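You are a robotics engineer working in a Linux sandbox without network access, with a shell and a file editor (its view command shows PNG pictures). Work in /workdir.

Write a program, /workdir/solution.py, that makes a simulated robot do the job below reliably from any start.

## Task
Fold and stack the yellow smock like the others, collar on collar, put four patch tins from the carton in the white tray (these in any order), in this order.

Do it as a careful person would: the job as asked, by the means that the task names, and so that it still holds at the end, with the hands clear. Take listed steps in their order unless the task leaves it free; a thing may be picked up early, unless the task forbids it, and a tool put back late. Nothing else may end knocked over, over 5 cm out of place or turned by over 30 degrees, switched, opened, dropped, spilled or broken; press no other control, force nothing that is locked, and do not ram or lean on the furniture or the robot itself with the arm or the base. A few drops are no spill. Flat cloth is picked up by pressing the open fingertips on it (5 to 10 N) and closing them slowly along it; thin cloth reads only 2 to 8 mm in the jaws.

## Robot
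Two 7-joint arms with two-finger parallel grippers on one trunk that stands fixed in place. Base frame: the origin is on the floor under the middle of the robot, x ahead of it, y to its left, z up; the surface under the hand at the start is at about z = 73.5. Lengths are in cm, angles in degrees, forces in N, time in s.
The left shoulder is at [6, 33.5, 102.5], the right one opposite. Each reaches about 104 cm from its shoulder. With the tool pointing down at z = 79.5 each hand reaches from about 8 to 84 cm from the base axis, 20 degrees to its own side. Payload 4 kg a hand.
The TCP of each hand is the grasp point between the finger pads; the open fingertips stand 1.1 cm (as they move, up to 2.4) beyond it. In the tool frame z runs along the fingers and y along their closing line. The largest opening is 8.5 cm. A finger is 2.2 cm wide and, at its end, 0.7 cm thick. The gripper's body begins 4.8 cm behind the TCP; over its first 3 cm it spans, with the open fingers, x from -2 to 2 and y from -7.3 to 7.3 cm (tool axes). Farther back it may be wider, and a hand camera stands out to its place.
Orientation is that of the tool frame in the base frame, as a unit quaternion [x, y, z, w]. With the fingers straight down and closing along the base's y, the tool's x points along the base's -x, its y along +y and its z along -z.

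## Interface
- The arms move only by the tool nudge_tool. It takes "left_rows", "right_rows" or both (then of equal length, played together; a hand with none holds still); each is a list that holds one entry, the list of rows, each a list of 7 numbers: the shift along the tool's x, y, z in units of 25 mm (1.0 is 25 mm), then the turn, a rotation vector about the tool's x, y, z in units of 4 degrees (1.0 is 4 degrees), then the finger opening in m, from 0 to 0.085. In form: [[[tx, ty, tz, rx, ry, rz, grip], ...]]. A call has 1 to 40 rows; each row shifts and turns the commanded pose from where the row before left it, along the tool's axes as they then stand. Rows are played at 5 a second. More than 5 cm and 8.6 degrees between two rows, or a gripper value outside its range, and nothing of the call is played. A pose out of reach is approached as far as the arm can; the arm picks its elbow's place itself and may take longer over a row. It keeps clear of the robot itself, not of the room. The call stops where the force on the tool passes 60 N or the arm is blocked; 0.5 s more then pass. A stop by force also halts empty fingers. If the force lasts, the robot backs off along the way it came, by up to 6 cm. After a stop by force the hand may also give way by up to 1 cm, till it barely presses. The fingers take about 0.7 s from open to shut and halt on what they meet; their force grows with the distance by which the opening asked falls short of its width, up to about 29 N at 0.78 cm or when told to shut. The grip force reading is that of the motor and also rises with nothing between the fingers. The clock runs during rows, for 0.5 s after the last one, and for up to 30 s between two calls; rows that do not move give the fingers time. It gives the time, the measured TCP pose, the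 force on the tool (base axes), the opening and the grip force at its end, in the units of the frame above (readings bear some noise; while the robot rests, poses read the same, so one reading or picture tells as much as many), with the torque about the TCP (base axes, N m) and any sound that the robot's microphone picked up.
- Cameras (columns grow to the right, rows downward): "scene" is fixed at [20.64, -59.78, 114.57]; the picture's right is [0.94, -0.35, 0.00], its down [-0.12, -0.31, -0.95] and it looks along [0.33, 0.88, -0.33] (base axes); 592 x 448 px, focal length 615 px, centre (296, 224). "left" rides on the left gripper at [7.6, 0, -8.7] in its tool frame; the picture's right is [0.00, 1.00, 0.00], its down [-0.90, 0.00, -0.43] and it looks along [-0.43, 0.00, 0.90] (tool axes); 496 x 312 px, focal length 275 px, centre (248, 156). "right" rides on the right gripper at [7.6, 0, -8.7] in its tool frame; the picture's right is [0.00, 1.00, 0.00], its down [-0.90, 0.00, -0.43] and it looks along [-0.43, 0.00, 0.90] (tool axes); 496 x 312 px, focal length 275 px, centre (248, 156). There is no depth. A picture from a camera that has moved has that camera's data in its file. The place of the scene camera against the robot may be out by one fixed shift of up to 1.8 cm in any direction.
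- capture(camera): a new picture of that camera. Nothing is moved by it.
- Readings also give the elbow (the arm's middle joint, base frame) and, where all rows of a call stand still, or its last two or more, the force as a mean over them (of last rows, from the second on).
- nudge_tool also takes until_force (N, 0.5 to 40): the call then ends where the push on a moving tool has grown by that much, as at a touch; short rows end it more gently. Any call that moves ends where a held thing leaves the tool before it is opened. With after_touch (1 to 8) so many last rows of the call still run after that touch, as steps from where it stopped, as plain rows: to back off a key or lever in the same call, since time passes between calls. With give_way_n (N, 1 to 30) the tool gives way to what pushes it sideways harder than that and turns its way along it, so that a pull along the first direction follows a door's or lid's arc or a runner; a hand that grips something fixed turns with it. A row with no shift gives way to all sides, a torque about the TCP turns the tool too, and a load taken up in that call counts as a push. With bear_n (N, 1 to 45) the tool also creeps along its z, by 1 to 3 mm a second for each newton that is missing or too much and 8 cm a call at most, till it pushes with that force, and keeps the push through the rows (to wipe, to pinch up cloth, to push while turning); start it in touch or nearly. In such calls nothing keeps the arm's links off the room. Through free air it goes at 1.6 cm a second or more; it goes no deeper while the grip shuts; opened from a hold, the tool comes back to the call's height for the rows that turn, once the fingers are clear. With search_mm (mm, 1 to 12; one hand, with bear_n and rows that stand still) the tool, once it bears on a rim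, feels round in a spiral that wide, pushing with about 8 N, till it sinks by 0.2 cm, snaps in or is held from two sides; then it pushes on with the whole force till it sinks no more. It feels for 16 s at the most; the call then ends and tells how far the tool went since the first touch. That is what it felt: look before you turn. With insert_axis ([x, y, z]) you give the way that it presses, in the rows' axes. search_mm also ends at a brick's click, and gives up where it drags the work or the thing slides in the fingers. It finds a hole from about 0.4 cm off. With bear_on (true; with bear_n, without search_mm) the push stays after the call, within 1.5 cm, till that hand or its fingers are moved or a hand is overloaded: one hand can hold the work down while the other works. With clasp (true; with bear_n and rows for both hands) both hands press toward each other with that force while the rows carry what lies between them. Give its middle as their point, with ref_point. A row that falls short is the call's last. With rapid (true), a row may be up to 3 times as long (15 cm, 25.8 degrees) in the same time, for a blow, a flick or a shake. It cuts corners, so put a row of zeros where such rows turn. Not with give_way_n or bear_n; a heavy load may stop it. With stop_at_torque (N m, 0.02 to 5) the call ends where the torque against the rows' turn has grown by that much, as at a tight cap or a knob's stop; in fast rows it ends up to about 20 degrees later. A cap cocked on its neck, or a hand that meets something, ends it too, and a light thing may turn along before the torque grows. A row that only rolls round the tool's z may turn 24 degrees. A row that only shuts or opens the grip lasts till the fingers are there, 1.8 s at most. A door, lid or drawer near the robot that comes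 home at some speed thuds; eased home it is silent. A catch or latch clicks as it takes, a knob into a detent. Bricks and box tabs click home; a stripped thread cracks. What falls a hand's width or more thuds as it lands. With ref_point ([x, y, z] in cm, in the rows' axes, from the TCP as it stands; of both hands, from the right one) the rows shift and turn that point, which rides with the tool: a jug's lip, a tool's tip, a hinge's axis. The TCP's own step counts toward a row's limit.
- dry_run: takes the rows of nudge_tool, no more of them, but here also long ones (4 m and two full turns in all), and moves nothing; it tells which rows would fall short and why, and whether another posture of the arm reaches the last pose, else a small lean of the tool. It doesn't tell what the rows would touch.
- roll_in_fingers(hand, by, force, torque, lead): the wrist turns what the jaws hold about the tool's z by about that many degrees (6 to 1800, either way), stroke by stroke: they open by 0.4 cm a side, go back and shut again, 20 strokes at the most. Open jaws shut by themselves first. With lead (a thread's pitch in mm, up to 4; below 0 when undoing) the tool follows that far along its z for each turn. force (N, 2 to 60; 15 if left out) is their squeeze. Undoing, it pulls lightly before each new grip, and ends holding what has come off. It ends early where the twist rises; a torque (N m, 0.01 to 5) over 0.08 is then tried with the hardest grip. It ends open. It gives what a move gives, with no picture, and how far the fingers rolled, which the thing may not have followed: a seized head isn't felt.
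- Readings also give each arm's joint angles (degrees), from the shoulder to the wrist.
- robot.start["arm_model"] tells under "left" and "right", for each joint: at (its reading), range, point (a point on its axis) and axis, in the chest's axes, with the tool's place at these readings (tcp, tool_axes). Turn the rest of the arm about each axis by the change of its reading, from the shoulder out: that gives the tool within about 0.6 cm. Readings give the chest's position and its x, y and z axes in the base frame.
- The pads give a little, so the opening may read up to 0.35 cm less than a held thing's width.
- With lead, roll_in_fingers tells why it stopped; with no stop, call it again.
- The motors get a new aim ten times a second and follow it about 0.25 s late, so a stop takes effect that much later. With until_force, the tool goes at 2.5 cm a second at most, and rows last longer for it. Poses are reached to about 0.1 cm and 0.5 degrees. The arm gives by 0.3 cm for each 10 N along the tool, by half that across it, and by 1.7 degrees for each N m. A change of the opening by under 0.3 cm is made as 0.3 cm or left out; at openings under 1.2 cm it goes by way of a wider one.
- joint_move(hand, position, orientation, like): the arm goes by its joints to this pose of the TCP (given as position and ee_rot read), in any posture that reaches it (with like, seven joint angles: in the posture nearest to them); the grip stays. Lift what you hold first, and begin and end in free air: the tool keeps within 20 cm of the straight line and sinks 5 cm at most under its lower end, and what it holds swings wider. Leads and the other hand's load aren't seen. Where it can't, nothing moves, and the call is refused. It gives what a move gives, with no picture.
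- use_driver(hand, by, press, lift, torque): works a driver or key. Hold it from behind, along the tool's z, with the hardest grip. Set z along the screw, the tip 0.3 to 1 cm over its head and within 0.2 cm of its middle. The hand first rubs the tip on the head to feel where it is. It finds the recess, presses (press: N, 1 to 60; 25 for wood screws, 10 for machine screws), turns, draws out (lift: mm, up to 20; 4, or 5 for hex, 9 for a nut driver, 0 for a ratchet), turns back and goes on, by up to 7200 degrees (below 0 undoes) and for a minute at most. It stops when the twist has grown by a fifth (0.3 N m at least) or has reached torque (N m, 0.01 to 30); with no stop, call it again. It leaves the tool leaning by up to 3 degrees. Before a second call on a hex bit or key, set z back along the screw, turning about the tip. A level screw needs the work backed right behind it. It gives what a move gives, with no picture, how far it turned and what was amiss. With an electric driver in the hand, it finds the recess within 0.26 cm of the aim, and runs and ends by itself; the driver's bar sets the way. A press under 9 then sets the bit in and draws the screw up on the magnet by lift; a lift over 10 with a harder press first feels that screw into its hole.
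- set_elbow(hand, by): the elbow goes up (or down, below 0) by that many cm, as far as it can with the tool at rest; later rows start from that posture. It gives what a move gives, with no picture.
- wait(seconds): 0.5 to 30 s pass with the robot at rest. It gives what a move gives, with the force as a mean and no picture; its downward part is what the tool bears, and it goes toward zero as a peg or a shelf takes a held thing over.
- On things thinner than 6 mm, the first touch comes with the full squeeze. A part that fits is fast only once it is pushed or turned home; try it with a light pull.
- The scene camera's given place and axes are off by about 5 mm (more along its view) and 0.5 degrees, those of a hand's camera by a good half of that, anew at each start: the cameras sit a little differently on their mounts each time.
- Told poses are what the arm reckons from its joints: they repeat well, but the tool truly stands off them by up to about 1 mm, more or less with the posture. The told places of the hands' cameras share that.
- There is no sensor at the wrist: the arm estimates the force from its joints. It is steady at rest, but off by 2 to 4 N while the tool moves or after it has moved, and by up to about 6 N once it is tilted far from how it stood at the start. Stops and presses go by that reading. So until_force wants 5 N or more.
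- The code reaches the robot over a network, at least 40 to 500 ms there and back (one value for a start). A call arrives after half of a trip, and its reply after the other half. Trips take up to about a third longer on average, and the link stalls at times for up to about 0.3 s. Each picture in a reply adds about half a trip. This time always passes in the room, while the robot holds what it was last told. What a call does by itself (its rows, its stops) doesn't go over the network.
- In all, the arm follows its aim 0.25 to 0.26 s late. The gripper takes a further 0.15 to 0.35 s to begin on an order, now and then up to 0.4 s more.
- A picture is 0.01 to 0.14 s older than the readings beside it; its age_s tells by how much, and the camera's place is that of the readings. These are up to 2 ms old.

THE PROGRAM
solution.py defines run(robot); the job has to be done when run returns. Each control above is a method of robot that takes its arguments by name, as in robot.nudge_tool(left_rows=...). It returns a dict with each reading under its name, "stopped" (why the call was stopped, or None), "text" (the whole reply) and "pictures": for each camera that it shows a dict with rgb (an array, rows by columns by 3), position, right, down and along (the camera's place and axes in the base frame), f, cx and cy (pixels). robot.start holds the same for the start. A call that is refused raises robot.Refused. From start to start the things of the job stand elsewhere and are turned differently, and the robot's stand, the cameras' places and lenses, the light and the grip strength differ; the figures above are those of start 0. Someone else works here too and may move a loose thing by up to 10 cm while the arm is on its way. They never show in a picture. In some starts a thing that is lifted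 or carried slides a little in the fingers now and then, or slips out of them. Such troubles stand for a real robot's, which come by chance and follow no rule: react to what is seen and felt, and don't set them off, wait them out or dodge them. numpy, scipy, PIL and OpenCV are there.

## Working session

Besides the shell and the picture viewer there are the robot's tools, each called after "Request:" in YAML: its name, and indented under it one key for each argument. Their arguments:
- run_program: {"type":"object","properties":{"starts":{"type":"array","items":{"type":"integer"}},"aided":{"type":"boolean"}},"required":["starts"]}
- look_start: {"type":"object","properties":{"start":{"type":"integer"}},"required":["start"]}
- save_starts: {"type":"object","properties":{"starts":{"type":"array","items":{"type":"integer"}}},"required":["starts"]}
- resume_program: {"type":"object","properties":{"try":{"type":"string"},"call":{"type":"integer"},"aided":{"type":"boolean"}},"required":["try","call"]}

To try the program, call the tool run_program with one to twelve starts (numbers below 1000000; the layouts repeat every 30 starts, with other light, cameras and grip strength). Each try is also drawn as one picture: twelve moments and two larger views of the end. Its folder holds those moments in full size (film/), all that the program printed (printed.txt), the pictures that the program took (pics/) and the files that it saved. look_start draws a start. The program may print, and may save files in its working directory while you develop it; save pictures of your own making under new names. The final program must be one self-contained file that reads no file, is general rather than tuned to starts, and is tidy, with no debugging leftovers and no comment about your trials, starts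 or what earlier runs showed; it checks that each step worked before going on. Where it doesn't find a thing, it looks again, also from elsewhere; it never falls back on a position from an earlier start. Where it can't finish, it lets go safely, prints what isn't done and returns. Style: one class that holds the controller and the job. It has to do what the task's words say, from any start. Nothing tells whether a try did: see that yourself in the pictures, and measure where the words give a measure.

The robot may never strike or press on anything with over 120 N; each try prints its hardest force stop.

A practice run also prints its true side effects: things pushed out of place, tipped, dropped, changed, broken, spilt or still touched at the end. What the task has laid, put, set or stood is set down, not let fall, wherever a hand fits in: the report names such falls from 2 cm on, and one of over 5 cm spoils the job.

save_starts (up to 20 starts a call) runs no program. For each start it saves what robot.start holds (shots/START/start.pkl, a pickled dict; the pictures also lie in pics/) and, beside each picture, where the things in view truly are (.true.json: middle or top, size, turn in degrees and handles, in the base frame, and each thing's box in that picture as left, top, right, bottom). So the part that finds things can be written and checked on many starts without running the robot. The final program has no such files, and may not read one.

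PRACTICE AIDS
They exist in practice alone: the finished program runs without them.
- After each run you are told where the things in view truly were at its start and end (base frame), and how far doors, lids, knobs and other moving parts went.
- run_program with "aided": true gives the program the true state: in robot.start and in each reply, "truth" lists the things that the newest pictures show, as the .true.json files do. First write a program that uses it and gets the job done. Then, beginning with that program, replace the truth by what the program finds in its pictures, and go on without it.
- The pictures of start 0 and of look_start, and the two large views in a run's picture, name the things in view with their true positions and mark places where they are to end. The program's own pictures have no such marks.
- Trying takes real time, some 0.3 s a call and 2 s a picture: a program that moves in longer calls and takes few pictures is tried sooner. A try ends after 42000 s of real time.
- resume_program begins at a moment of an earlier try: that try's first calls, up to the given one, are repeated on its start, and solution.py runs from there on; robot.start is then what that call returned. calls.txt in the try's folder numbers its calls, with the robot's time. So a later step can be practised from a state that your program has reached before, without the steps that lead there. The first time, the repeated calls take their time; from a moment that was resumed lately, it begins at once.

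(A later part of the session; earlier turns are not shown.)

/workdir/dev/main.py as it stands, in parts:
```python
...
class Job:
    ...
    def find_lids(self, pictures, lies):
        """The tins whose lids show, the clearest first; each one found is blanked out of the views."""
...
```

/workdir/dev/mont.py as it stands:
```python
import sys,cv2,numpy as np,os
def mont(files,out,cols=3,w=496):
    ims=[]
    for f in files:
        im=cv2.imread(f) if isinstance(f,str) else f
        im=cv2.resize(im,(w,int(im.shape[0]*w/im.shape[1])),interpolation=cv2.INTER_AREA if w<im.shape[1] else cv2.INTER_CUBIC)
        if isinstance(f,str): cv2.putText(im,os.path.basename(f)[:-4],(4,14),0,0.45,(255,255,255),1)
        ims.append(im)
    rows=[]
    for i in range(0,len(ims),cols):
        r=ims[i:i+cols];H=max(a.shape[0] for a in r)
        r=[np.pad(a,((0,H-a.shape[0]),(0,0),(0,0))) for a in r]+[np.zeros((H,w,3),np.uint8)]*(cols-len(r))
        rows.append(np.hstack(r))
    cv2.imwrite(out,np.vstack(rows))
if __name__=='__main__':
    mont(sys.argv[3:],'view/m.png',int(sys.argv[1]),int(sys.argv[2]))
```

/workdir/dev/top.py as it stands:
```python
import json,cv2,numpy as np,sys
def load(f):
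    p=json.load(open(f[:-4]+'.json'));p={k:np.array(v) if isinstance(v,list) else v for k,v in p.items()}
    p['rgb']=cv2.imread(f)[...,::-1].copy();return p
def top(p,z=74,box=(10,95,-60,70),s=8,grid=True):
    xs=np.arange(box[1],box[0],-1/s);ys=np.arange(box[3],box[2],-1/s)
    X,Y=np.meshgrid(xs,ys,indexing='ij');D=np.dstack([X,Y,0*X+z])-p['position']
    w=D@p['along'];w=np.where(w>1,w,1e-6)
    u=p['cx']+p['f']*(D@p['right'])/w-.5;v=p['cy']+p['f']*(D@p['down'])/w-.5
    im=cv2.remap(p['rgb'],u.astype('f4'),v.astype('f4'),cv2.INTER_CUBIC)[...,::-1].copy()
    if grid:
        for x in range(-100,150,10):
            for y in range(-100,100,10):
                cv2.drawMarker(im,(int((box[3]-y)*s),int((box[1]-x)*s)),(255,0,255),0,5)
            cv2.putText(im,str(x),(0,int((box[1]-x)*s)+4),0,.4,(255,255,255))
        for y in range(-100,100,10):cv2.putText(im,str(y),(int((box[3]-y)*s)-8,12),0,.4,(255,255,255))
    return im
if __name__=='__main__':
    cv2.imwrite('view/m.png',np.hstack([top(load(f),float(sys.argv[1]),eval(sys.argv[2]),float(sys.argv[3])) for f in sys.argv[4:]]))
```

View /workdir/runs/028_start344/film.png

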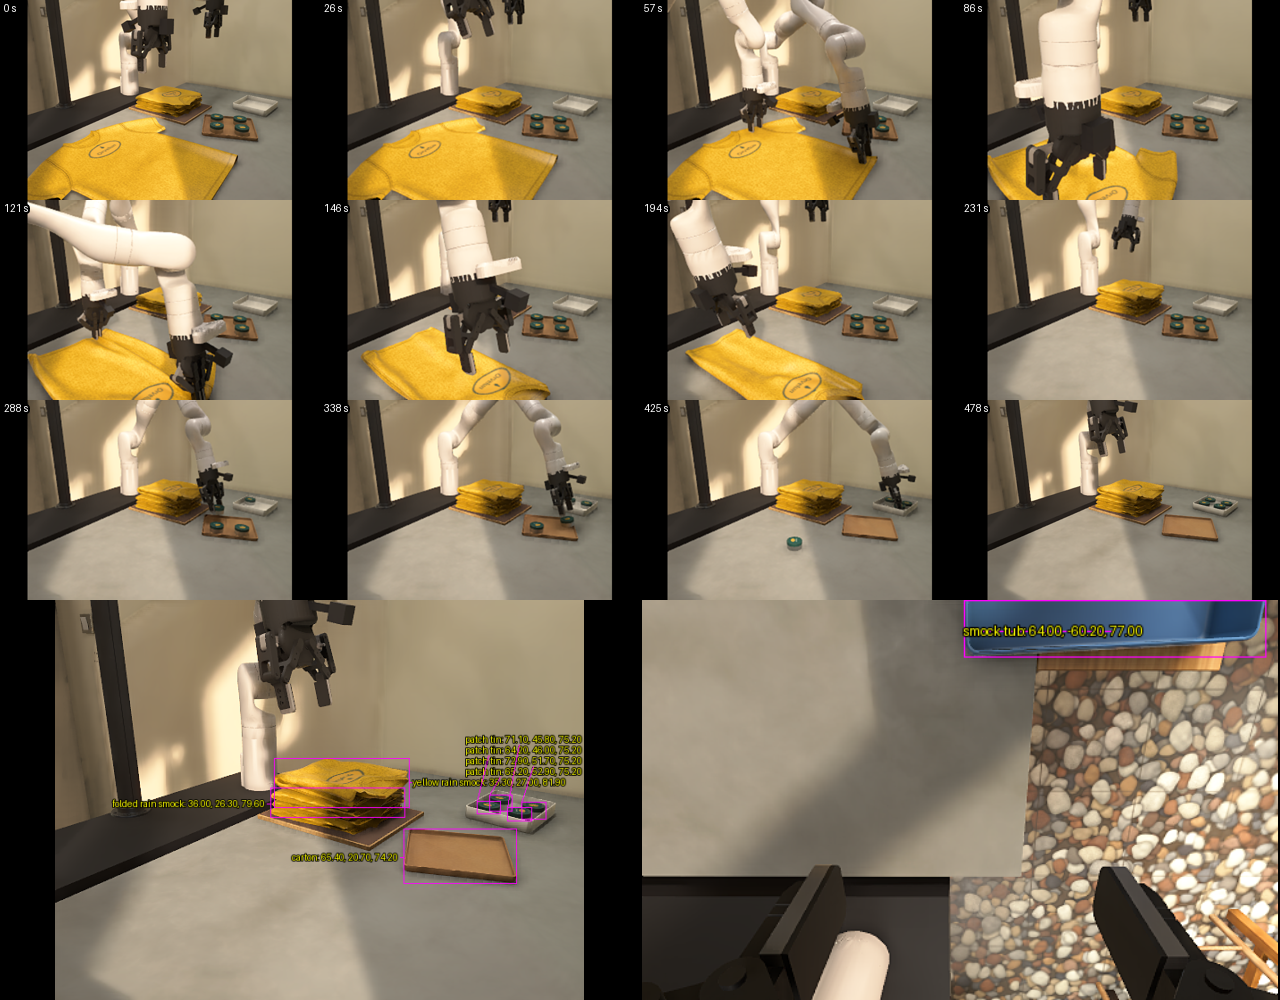

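```bash
cd /workdir; python3 - <<'E'
import sys;sys.path[:0]=['dev']
import cv2,glob
from mont import mont
for s in (344,348,352):
    d=f'runs/028_start{s}/pics/'
    r=sorted(glob.glob(d+'*_right.png'))[-1][-13:-10]
    L=[f for f in sorted(glob.glob(d+'*_left.png')) if f[-12:-9]>r][3:]
    print(s,len(L),[f[-12:-9] for f in L])
    mont(L,f'view/t{s}.png',5,330)
E
ls runs/028_start344/pics | head -5; tail -n +95 runs/028_start344/calls.txt | awk '{printf "%s:%s:%s ",$1,$2,substr($4,1,1)}'; echo; tail -n +95 runs/028_start352/calls.txt | awk '{printf "%s:%s:%s ",$1,$2,substr($4,1,1)}'
```

```text
344 26 ['117', '119', '131', '133', '135', '146', '149', '151', '160', '162', '164', '166', '175', '177', '180', '194', '196', '198', '201', '203', '214', '216', '218', '220', '231', '234']
348 17 ['095', '098', '109', '112', '114', '126', '128', '130', '142', '144', '146', '163', '165', '168', '170', '181', '184']
352 13 ['114', '117', '128', '131', '133', '144', '147', '149', '160', '163', '165', '176', '178']
000_left.json
000_left.png
000_right.json
000_right.png
000_scene.json
95:253.6:n 96:256.1:n 97:258.4:n 98:259.7:n 99:263.6:n 100:266.1:n 101:267.6:n 102:270.7:n 103:272.2:n 104:272.5:c 105:274.8:n 106:275.2:c 107:279.8:n 108:280.1:c 109:281.7:n 110:284.2:n 111:286.4:n 112:287.8:n 113:291.8:n 114:294.2:n 115:295.9:n 116:298.8:n 117:300.5:n 118:300.9:c 119:303.3:n 120:303.7:c 121:308.7:n 122:309.1:c 123:311.1:n 124:313.6:n 125:316.2:n 126:317.5:n 127:319.5:n 128:322.6:n 129:324.0:n 130:324.4:c 131:326.1:n 132:326.5:c 133:328.9:n 134:329.3:c 135:335.6:n 136:336.0:c 137:338.0:n 138:340.5:n 139:342.9:n 140:344.2:n 141:346.5:n 142:349.6:n 143:351.4:n 144:351.8:c 145:354.1:n 146:354.5:c 147:359.5:n 148:359.9:c 149:363.5:n 150:365.1:n 151:367.6:n 152:370.0:n 153:371.2:n 154:378.2:n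 155:381.4:n 156:383.1:n 157:385.0:n 158:388.1:n 159:391.6:j 160:392.9:n 161:393.3:c 162:396.3:n 163:396.7:c 164:399.5:n 165:399.9:c 166:401.6:n 167:401.9:c 168:410.0:n 169:410.4:c 170:412.7:n 171:415.2:n 172:417.6:n 173:418.9:n 174:422.6:n 175:425.1:n 176:426.6:n 177:429.6:n 178:431.3:n 179:431.7:c 180:434.4:n 181:434.7:c 182:437.1:n 183:437.5:c 184:443.5:n 185:443.9:c 186:445.5:n 187:448.0:n 188:450.3:n 189:451.8:n 190:457.4:n 191:460.1:n 192:461.8:n 193:464.7:n 194:466.9:n 195:467.3:c 196:471.7:n 197:472.1:c 198:476.8:n 199:477.9:n 
95:276.3:n 96:278.8:n 97:281.0:n 98:283.9:n 99:286.1:n 100:286.6:c 101:289.2:n 102:289.8:c 103:295.1:n 104:295.7:c 105:297.9:n 106:300.6:n 107:303.1:n 108:304.5:n 109:308.8:n 110:311.9:n 111:313.7:n 112:316.8:n 113:318.7:n 114:319.3:c 115:322.5:n 116:323.1:c 117:328.4:n 118:328.9:c 119:330.6:n 120:333.2:n 121:335.8:n 122:337.2:n 123:341.8:n 124:344.4:n 125:346.2:n 126:349.2:n 127:351.7:n 128:352.2:c 129:355.5:n 130:356.0:c 131:362.1:n 132:362.8:c 133:364.9:n 134:367.5:n 135:370.1:n 136:372.2:n 137:376.4:n 138:379.1:n 139:380.9:n 140:384.2:n 141:386.0:n 142:386.6:c 143:389.8:n 144:390.2:c 145:394.4:n 146:395.6:n 
```

View /workdir/view/t344.png

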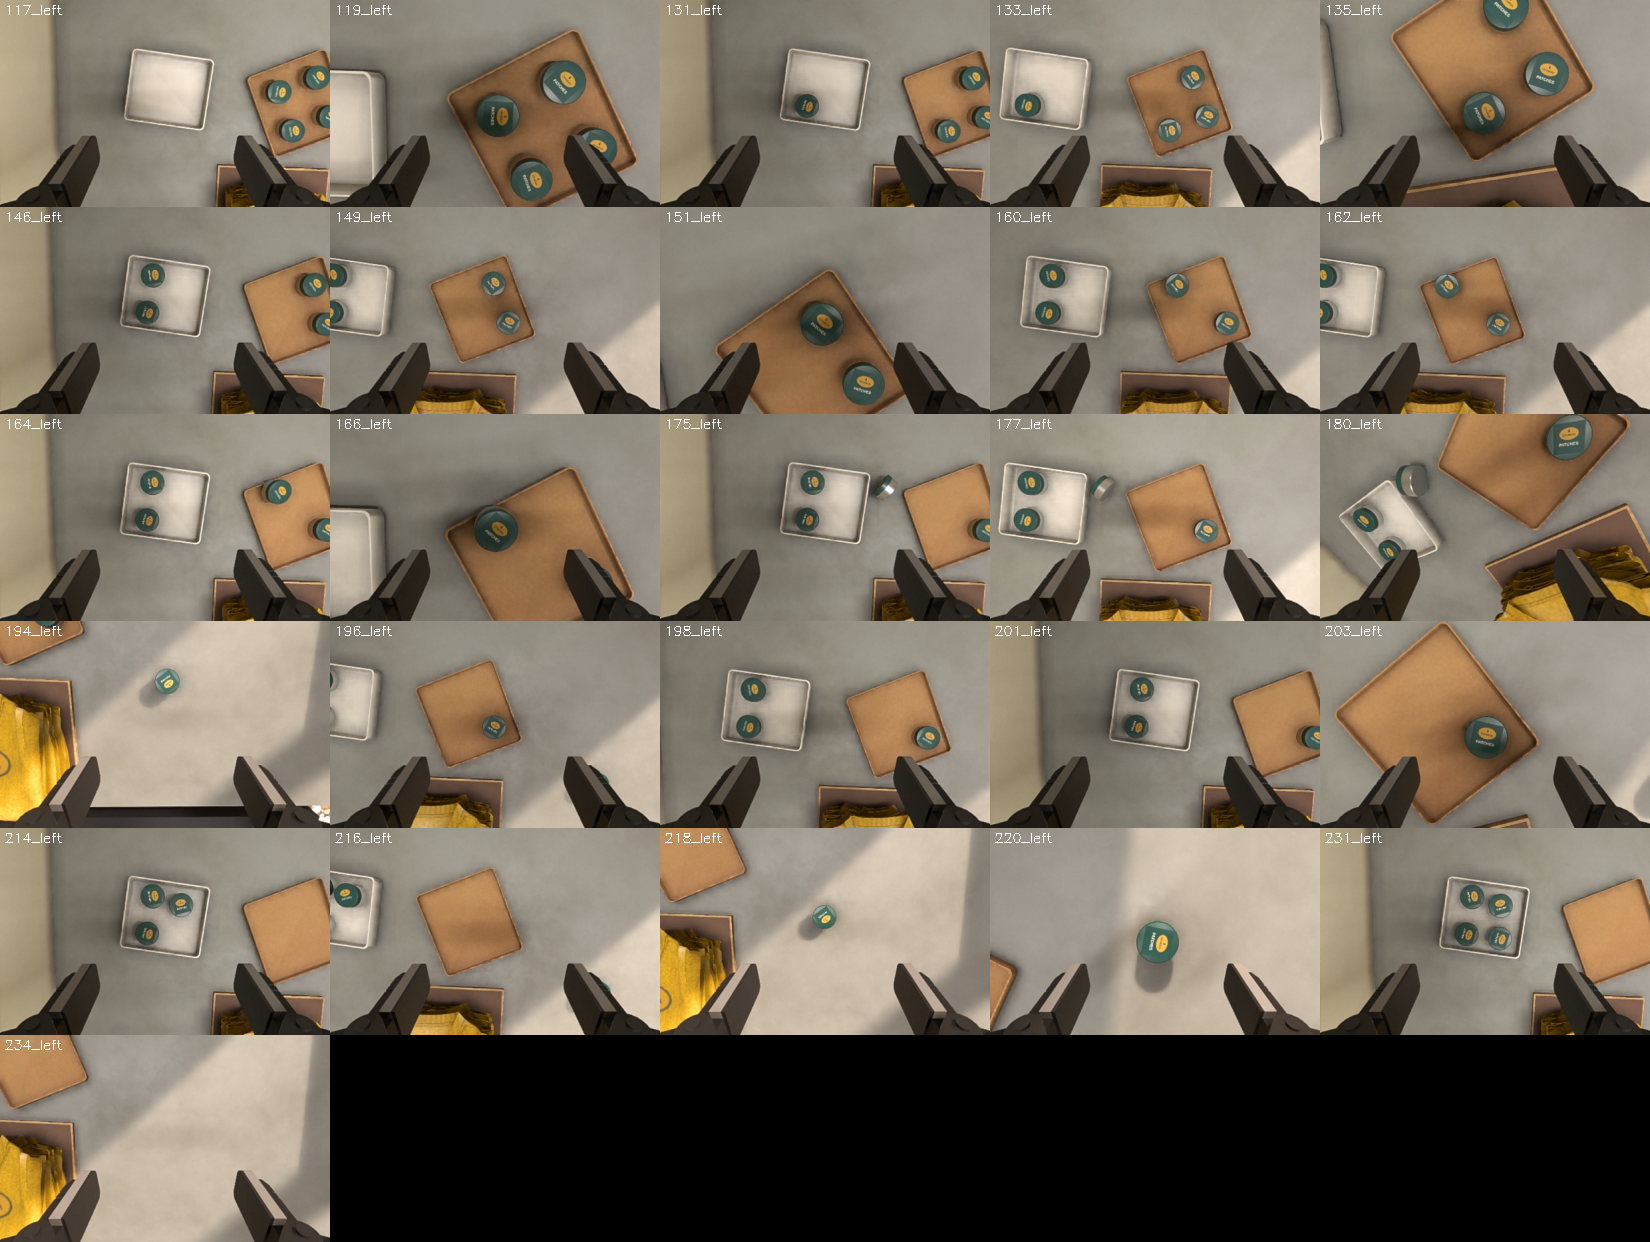

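View /workdir/view/t348.png

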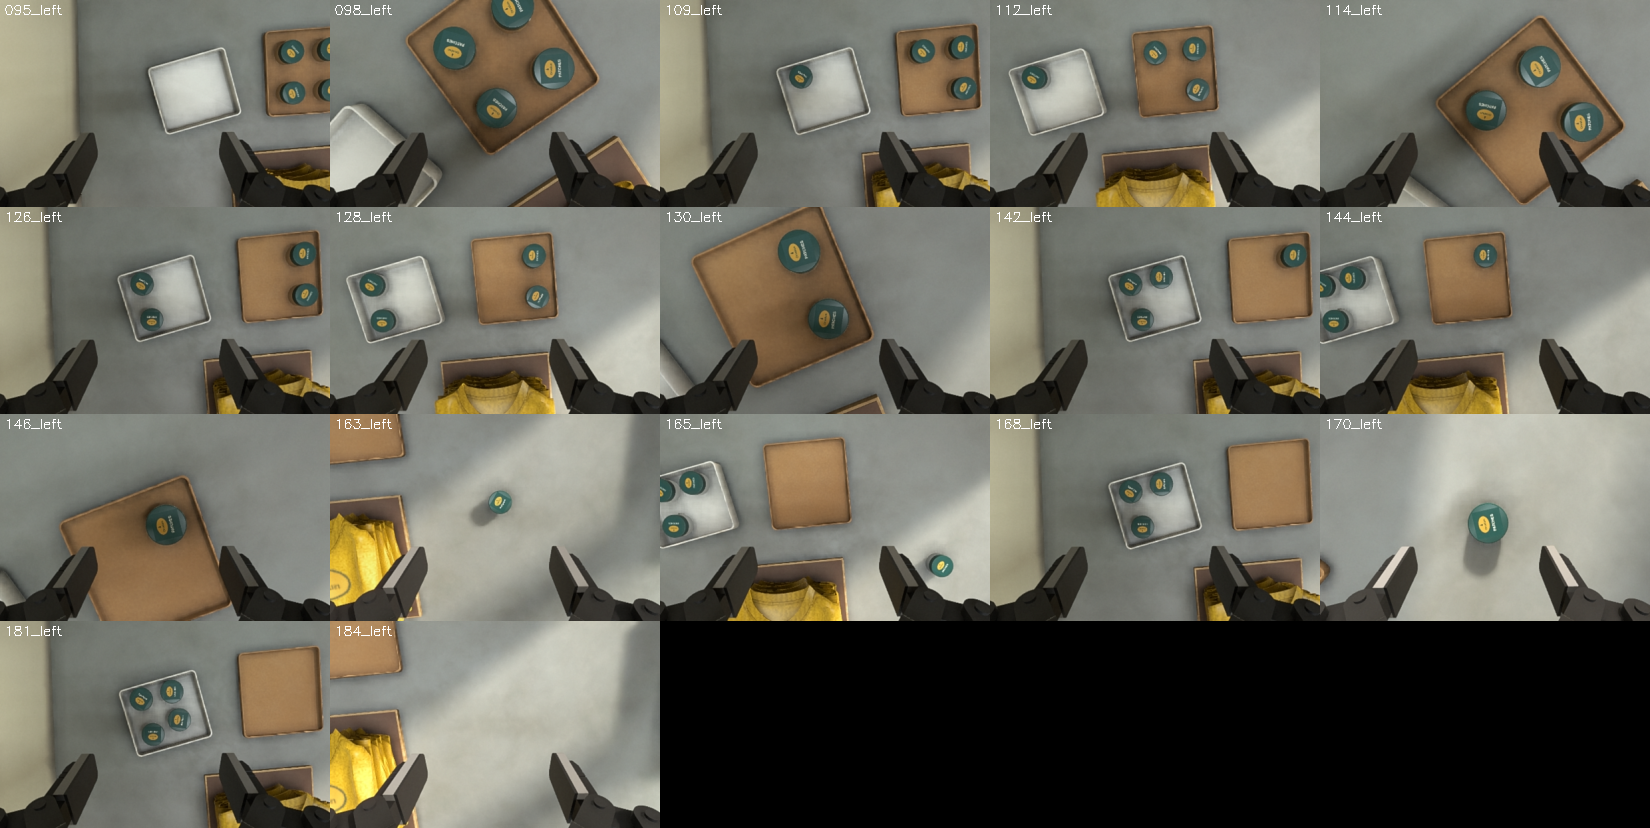

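View /workdir/view/t352.png

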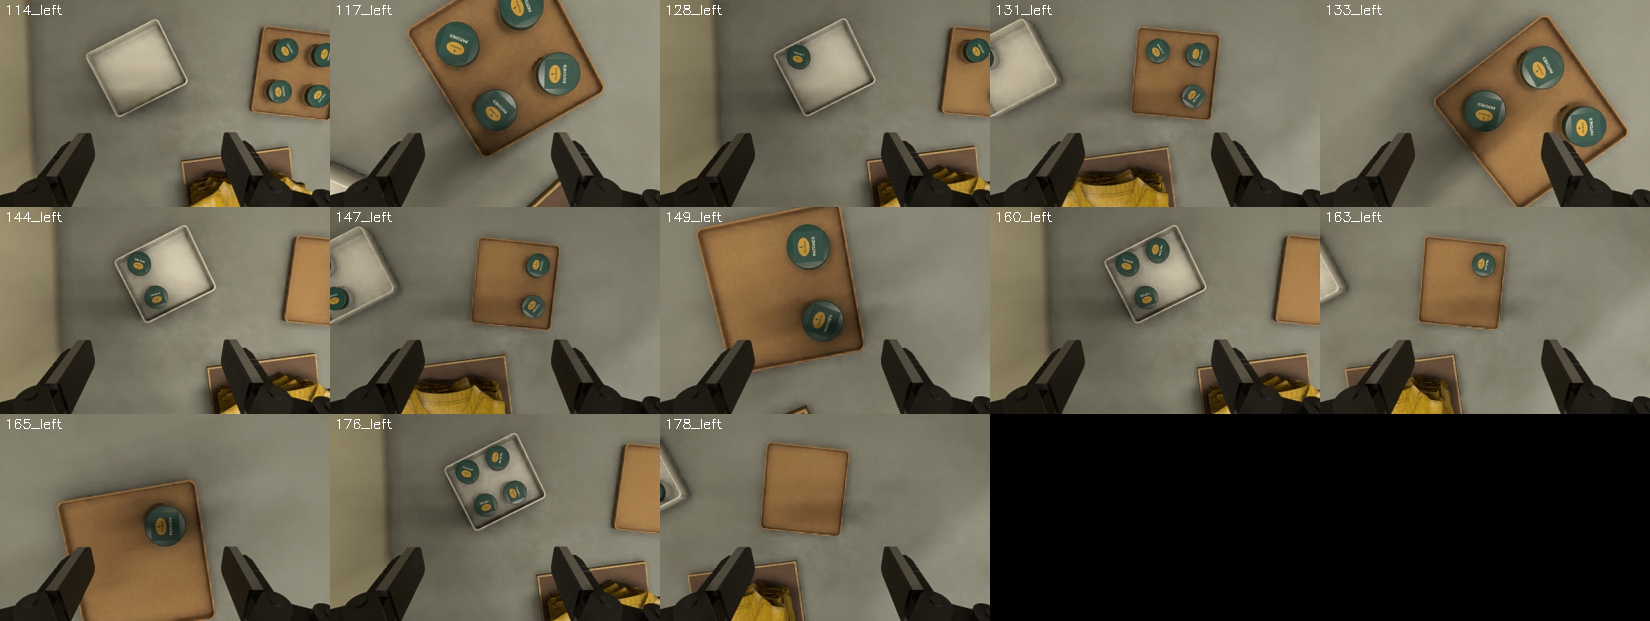

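```bash
cd /workdir; python3 - <<'E'
import sys;sys.path[:0]=['dev']
import cv2,glob,numpy as np
from top import load
from mont import mont
import main as S
j=S.Job.__new__(S.Job)
d='runs/028_start352/pics/'
print('true start: (67.1,16.5) (68.1,24.8) (76.8,23.8) (75.8,15.4)')
for f in sorted(glob.glob(d+'*_[lr]*t.png')):
    p=load(f)
    try: t=j.find_lids([p],[S.FLAT])
    except Exception as e: t=[]
    t=[x for x in t if x.xy[1]<35]
    if t: print(f[len(d):],[x.xy.round(1).tolist() for x in sorted(t,key=lambda x:tuple(x.xy.round(-1)))])
A=[]
for s in range(343,355):
    im=cv2.imread(f'runs/028_start{s}/film/'+sorted(__import__("os").listdir(f'runs/028_start{s}/film'))[-1])
    im=im[110:300,200:600].copy();cv2.putText(im,str(s),(4,14),0,.5,(0,0,255),1);A.append(im)
mont(A,'view/e1.png',3,620)
E
```

```text
true start: (67.1,16.5) (68.1,24.8) (76.8,23.8) (75.8,15.4)
000_left.png [[67.7, 15.7], [68.3, 24.3], [76.4, 14.7], [77.5, 23.2]]
000_right.png [[67.4, 16.5], [68.9, 25.9]]
009_right.png [[67.1, 17.0], [68.1, 25.6], [77.0, 24.4], [75.9, 15.9]]
024_left.png [[66.7, 16.2], [76.4, 15.6], [77.4, 24.3]]
042_right.png [[67.0, 17.1], [75.8, 15.7]]
063_right.png [[67.0, 17.0], [68.0, 25.4], [75.9, 16.0], [76.9, 24.5]]
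083_right.png [[67.0, 17.0], [67.9, 25.4], [75.8, 15.8], [76.7, 24.3]]
112_left.png [[67.2, 16.9], [68.2, 25.5], [77.1, 24.4], [76.0, 16.0]]
114_left.png [[67.1, 16.8], [68.2, 25.5], [77.0, 24.1], [76.0, 15.5]]
117_left.png [[67.3, 16.6], [68.3, 25.4], [77.4, 24.3], [76.3, 15.6]]
128_left.png [[76.7, 23.8]]
131_left.png [[67.1, 16.2], [76.8, 23.9], [76.0, 15.4]]
133_left.png [[66.7, 15.8], [76.9, 23.8], [76.0, 15.0]]
147_left.png [[66.8, 15.2], [75.6, 14.6]]
149_left.png [[66.6, 15.7], [75.7, 14.7]]
163_left.png [[75.5, 14.8]]
165_left.png [[75.4, 14.8]]
```

View /workdir/view/e1.png

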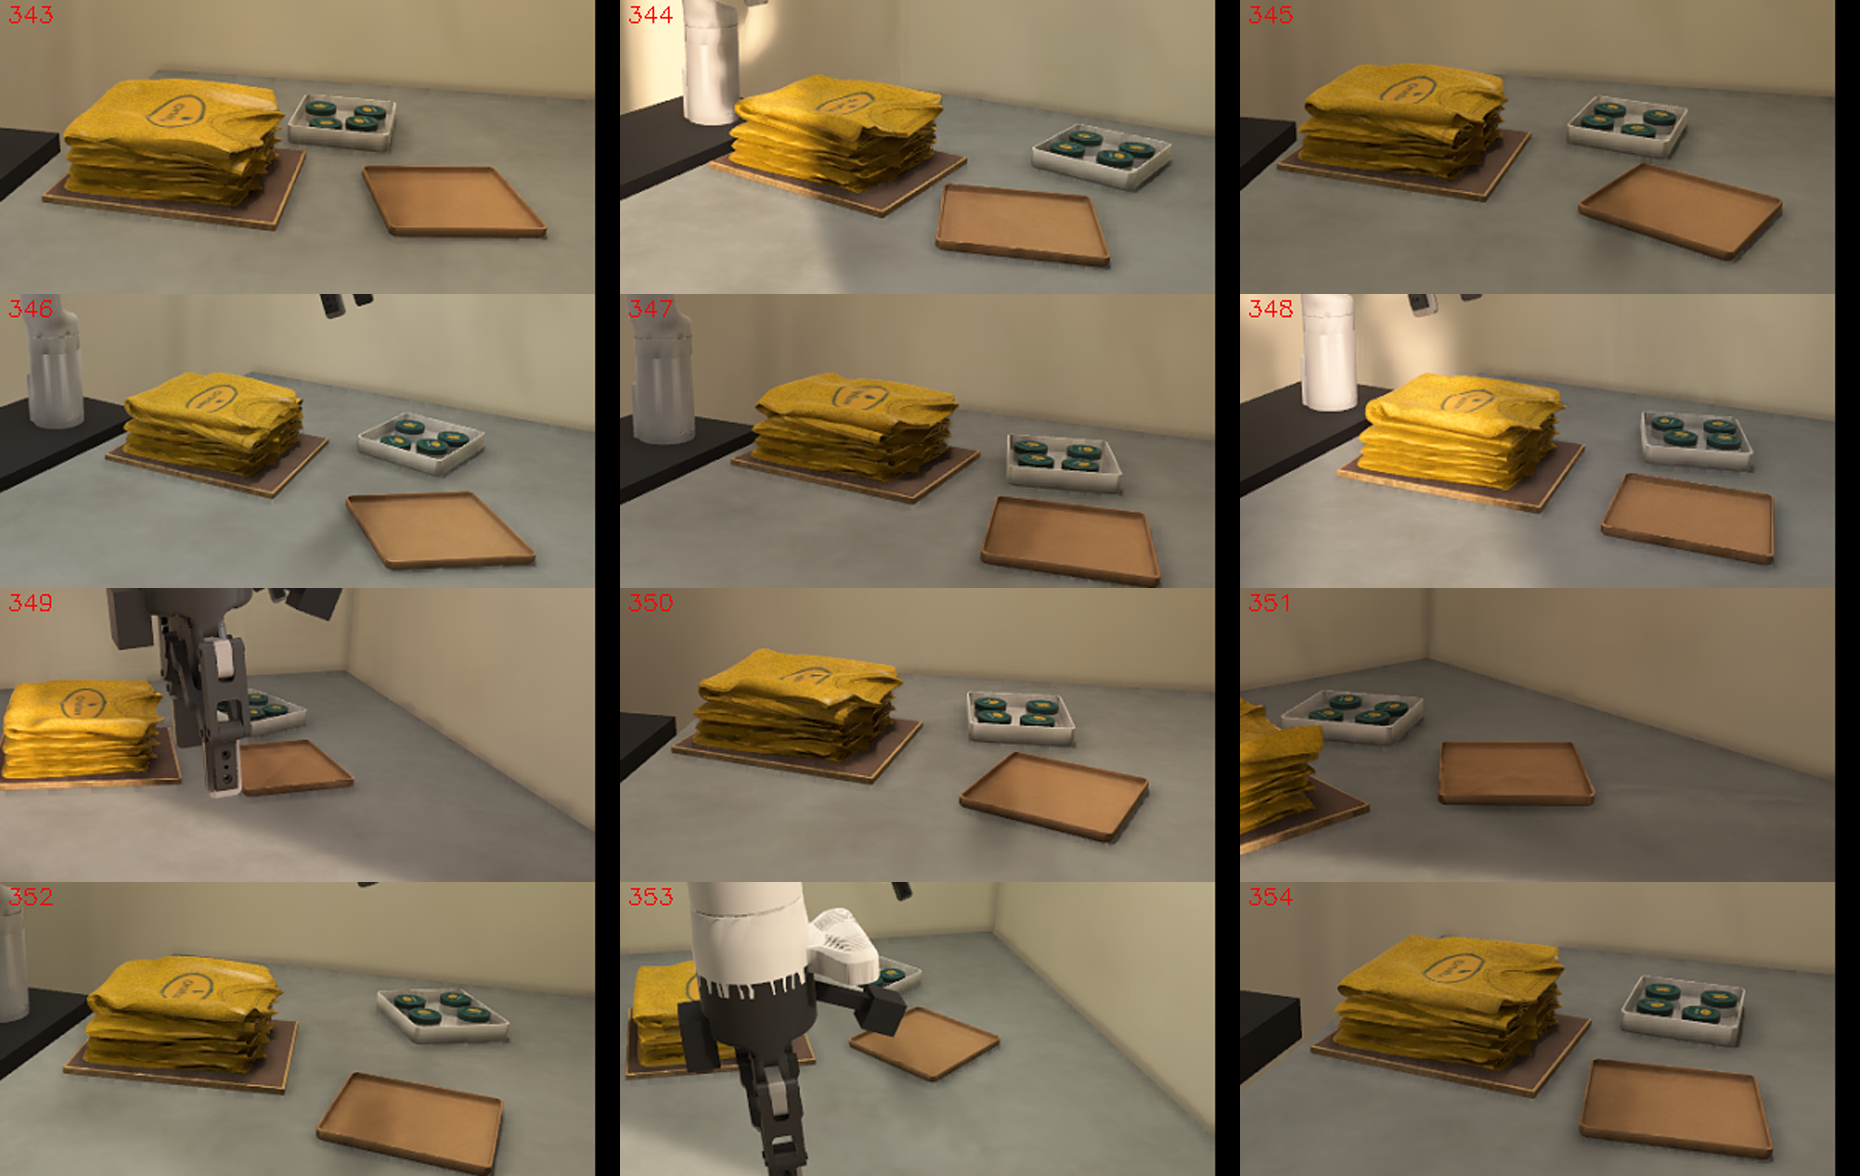

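```bash
cd /workdir; cmp dev/main_028.py solution.py && echo same
```

```text
same
```

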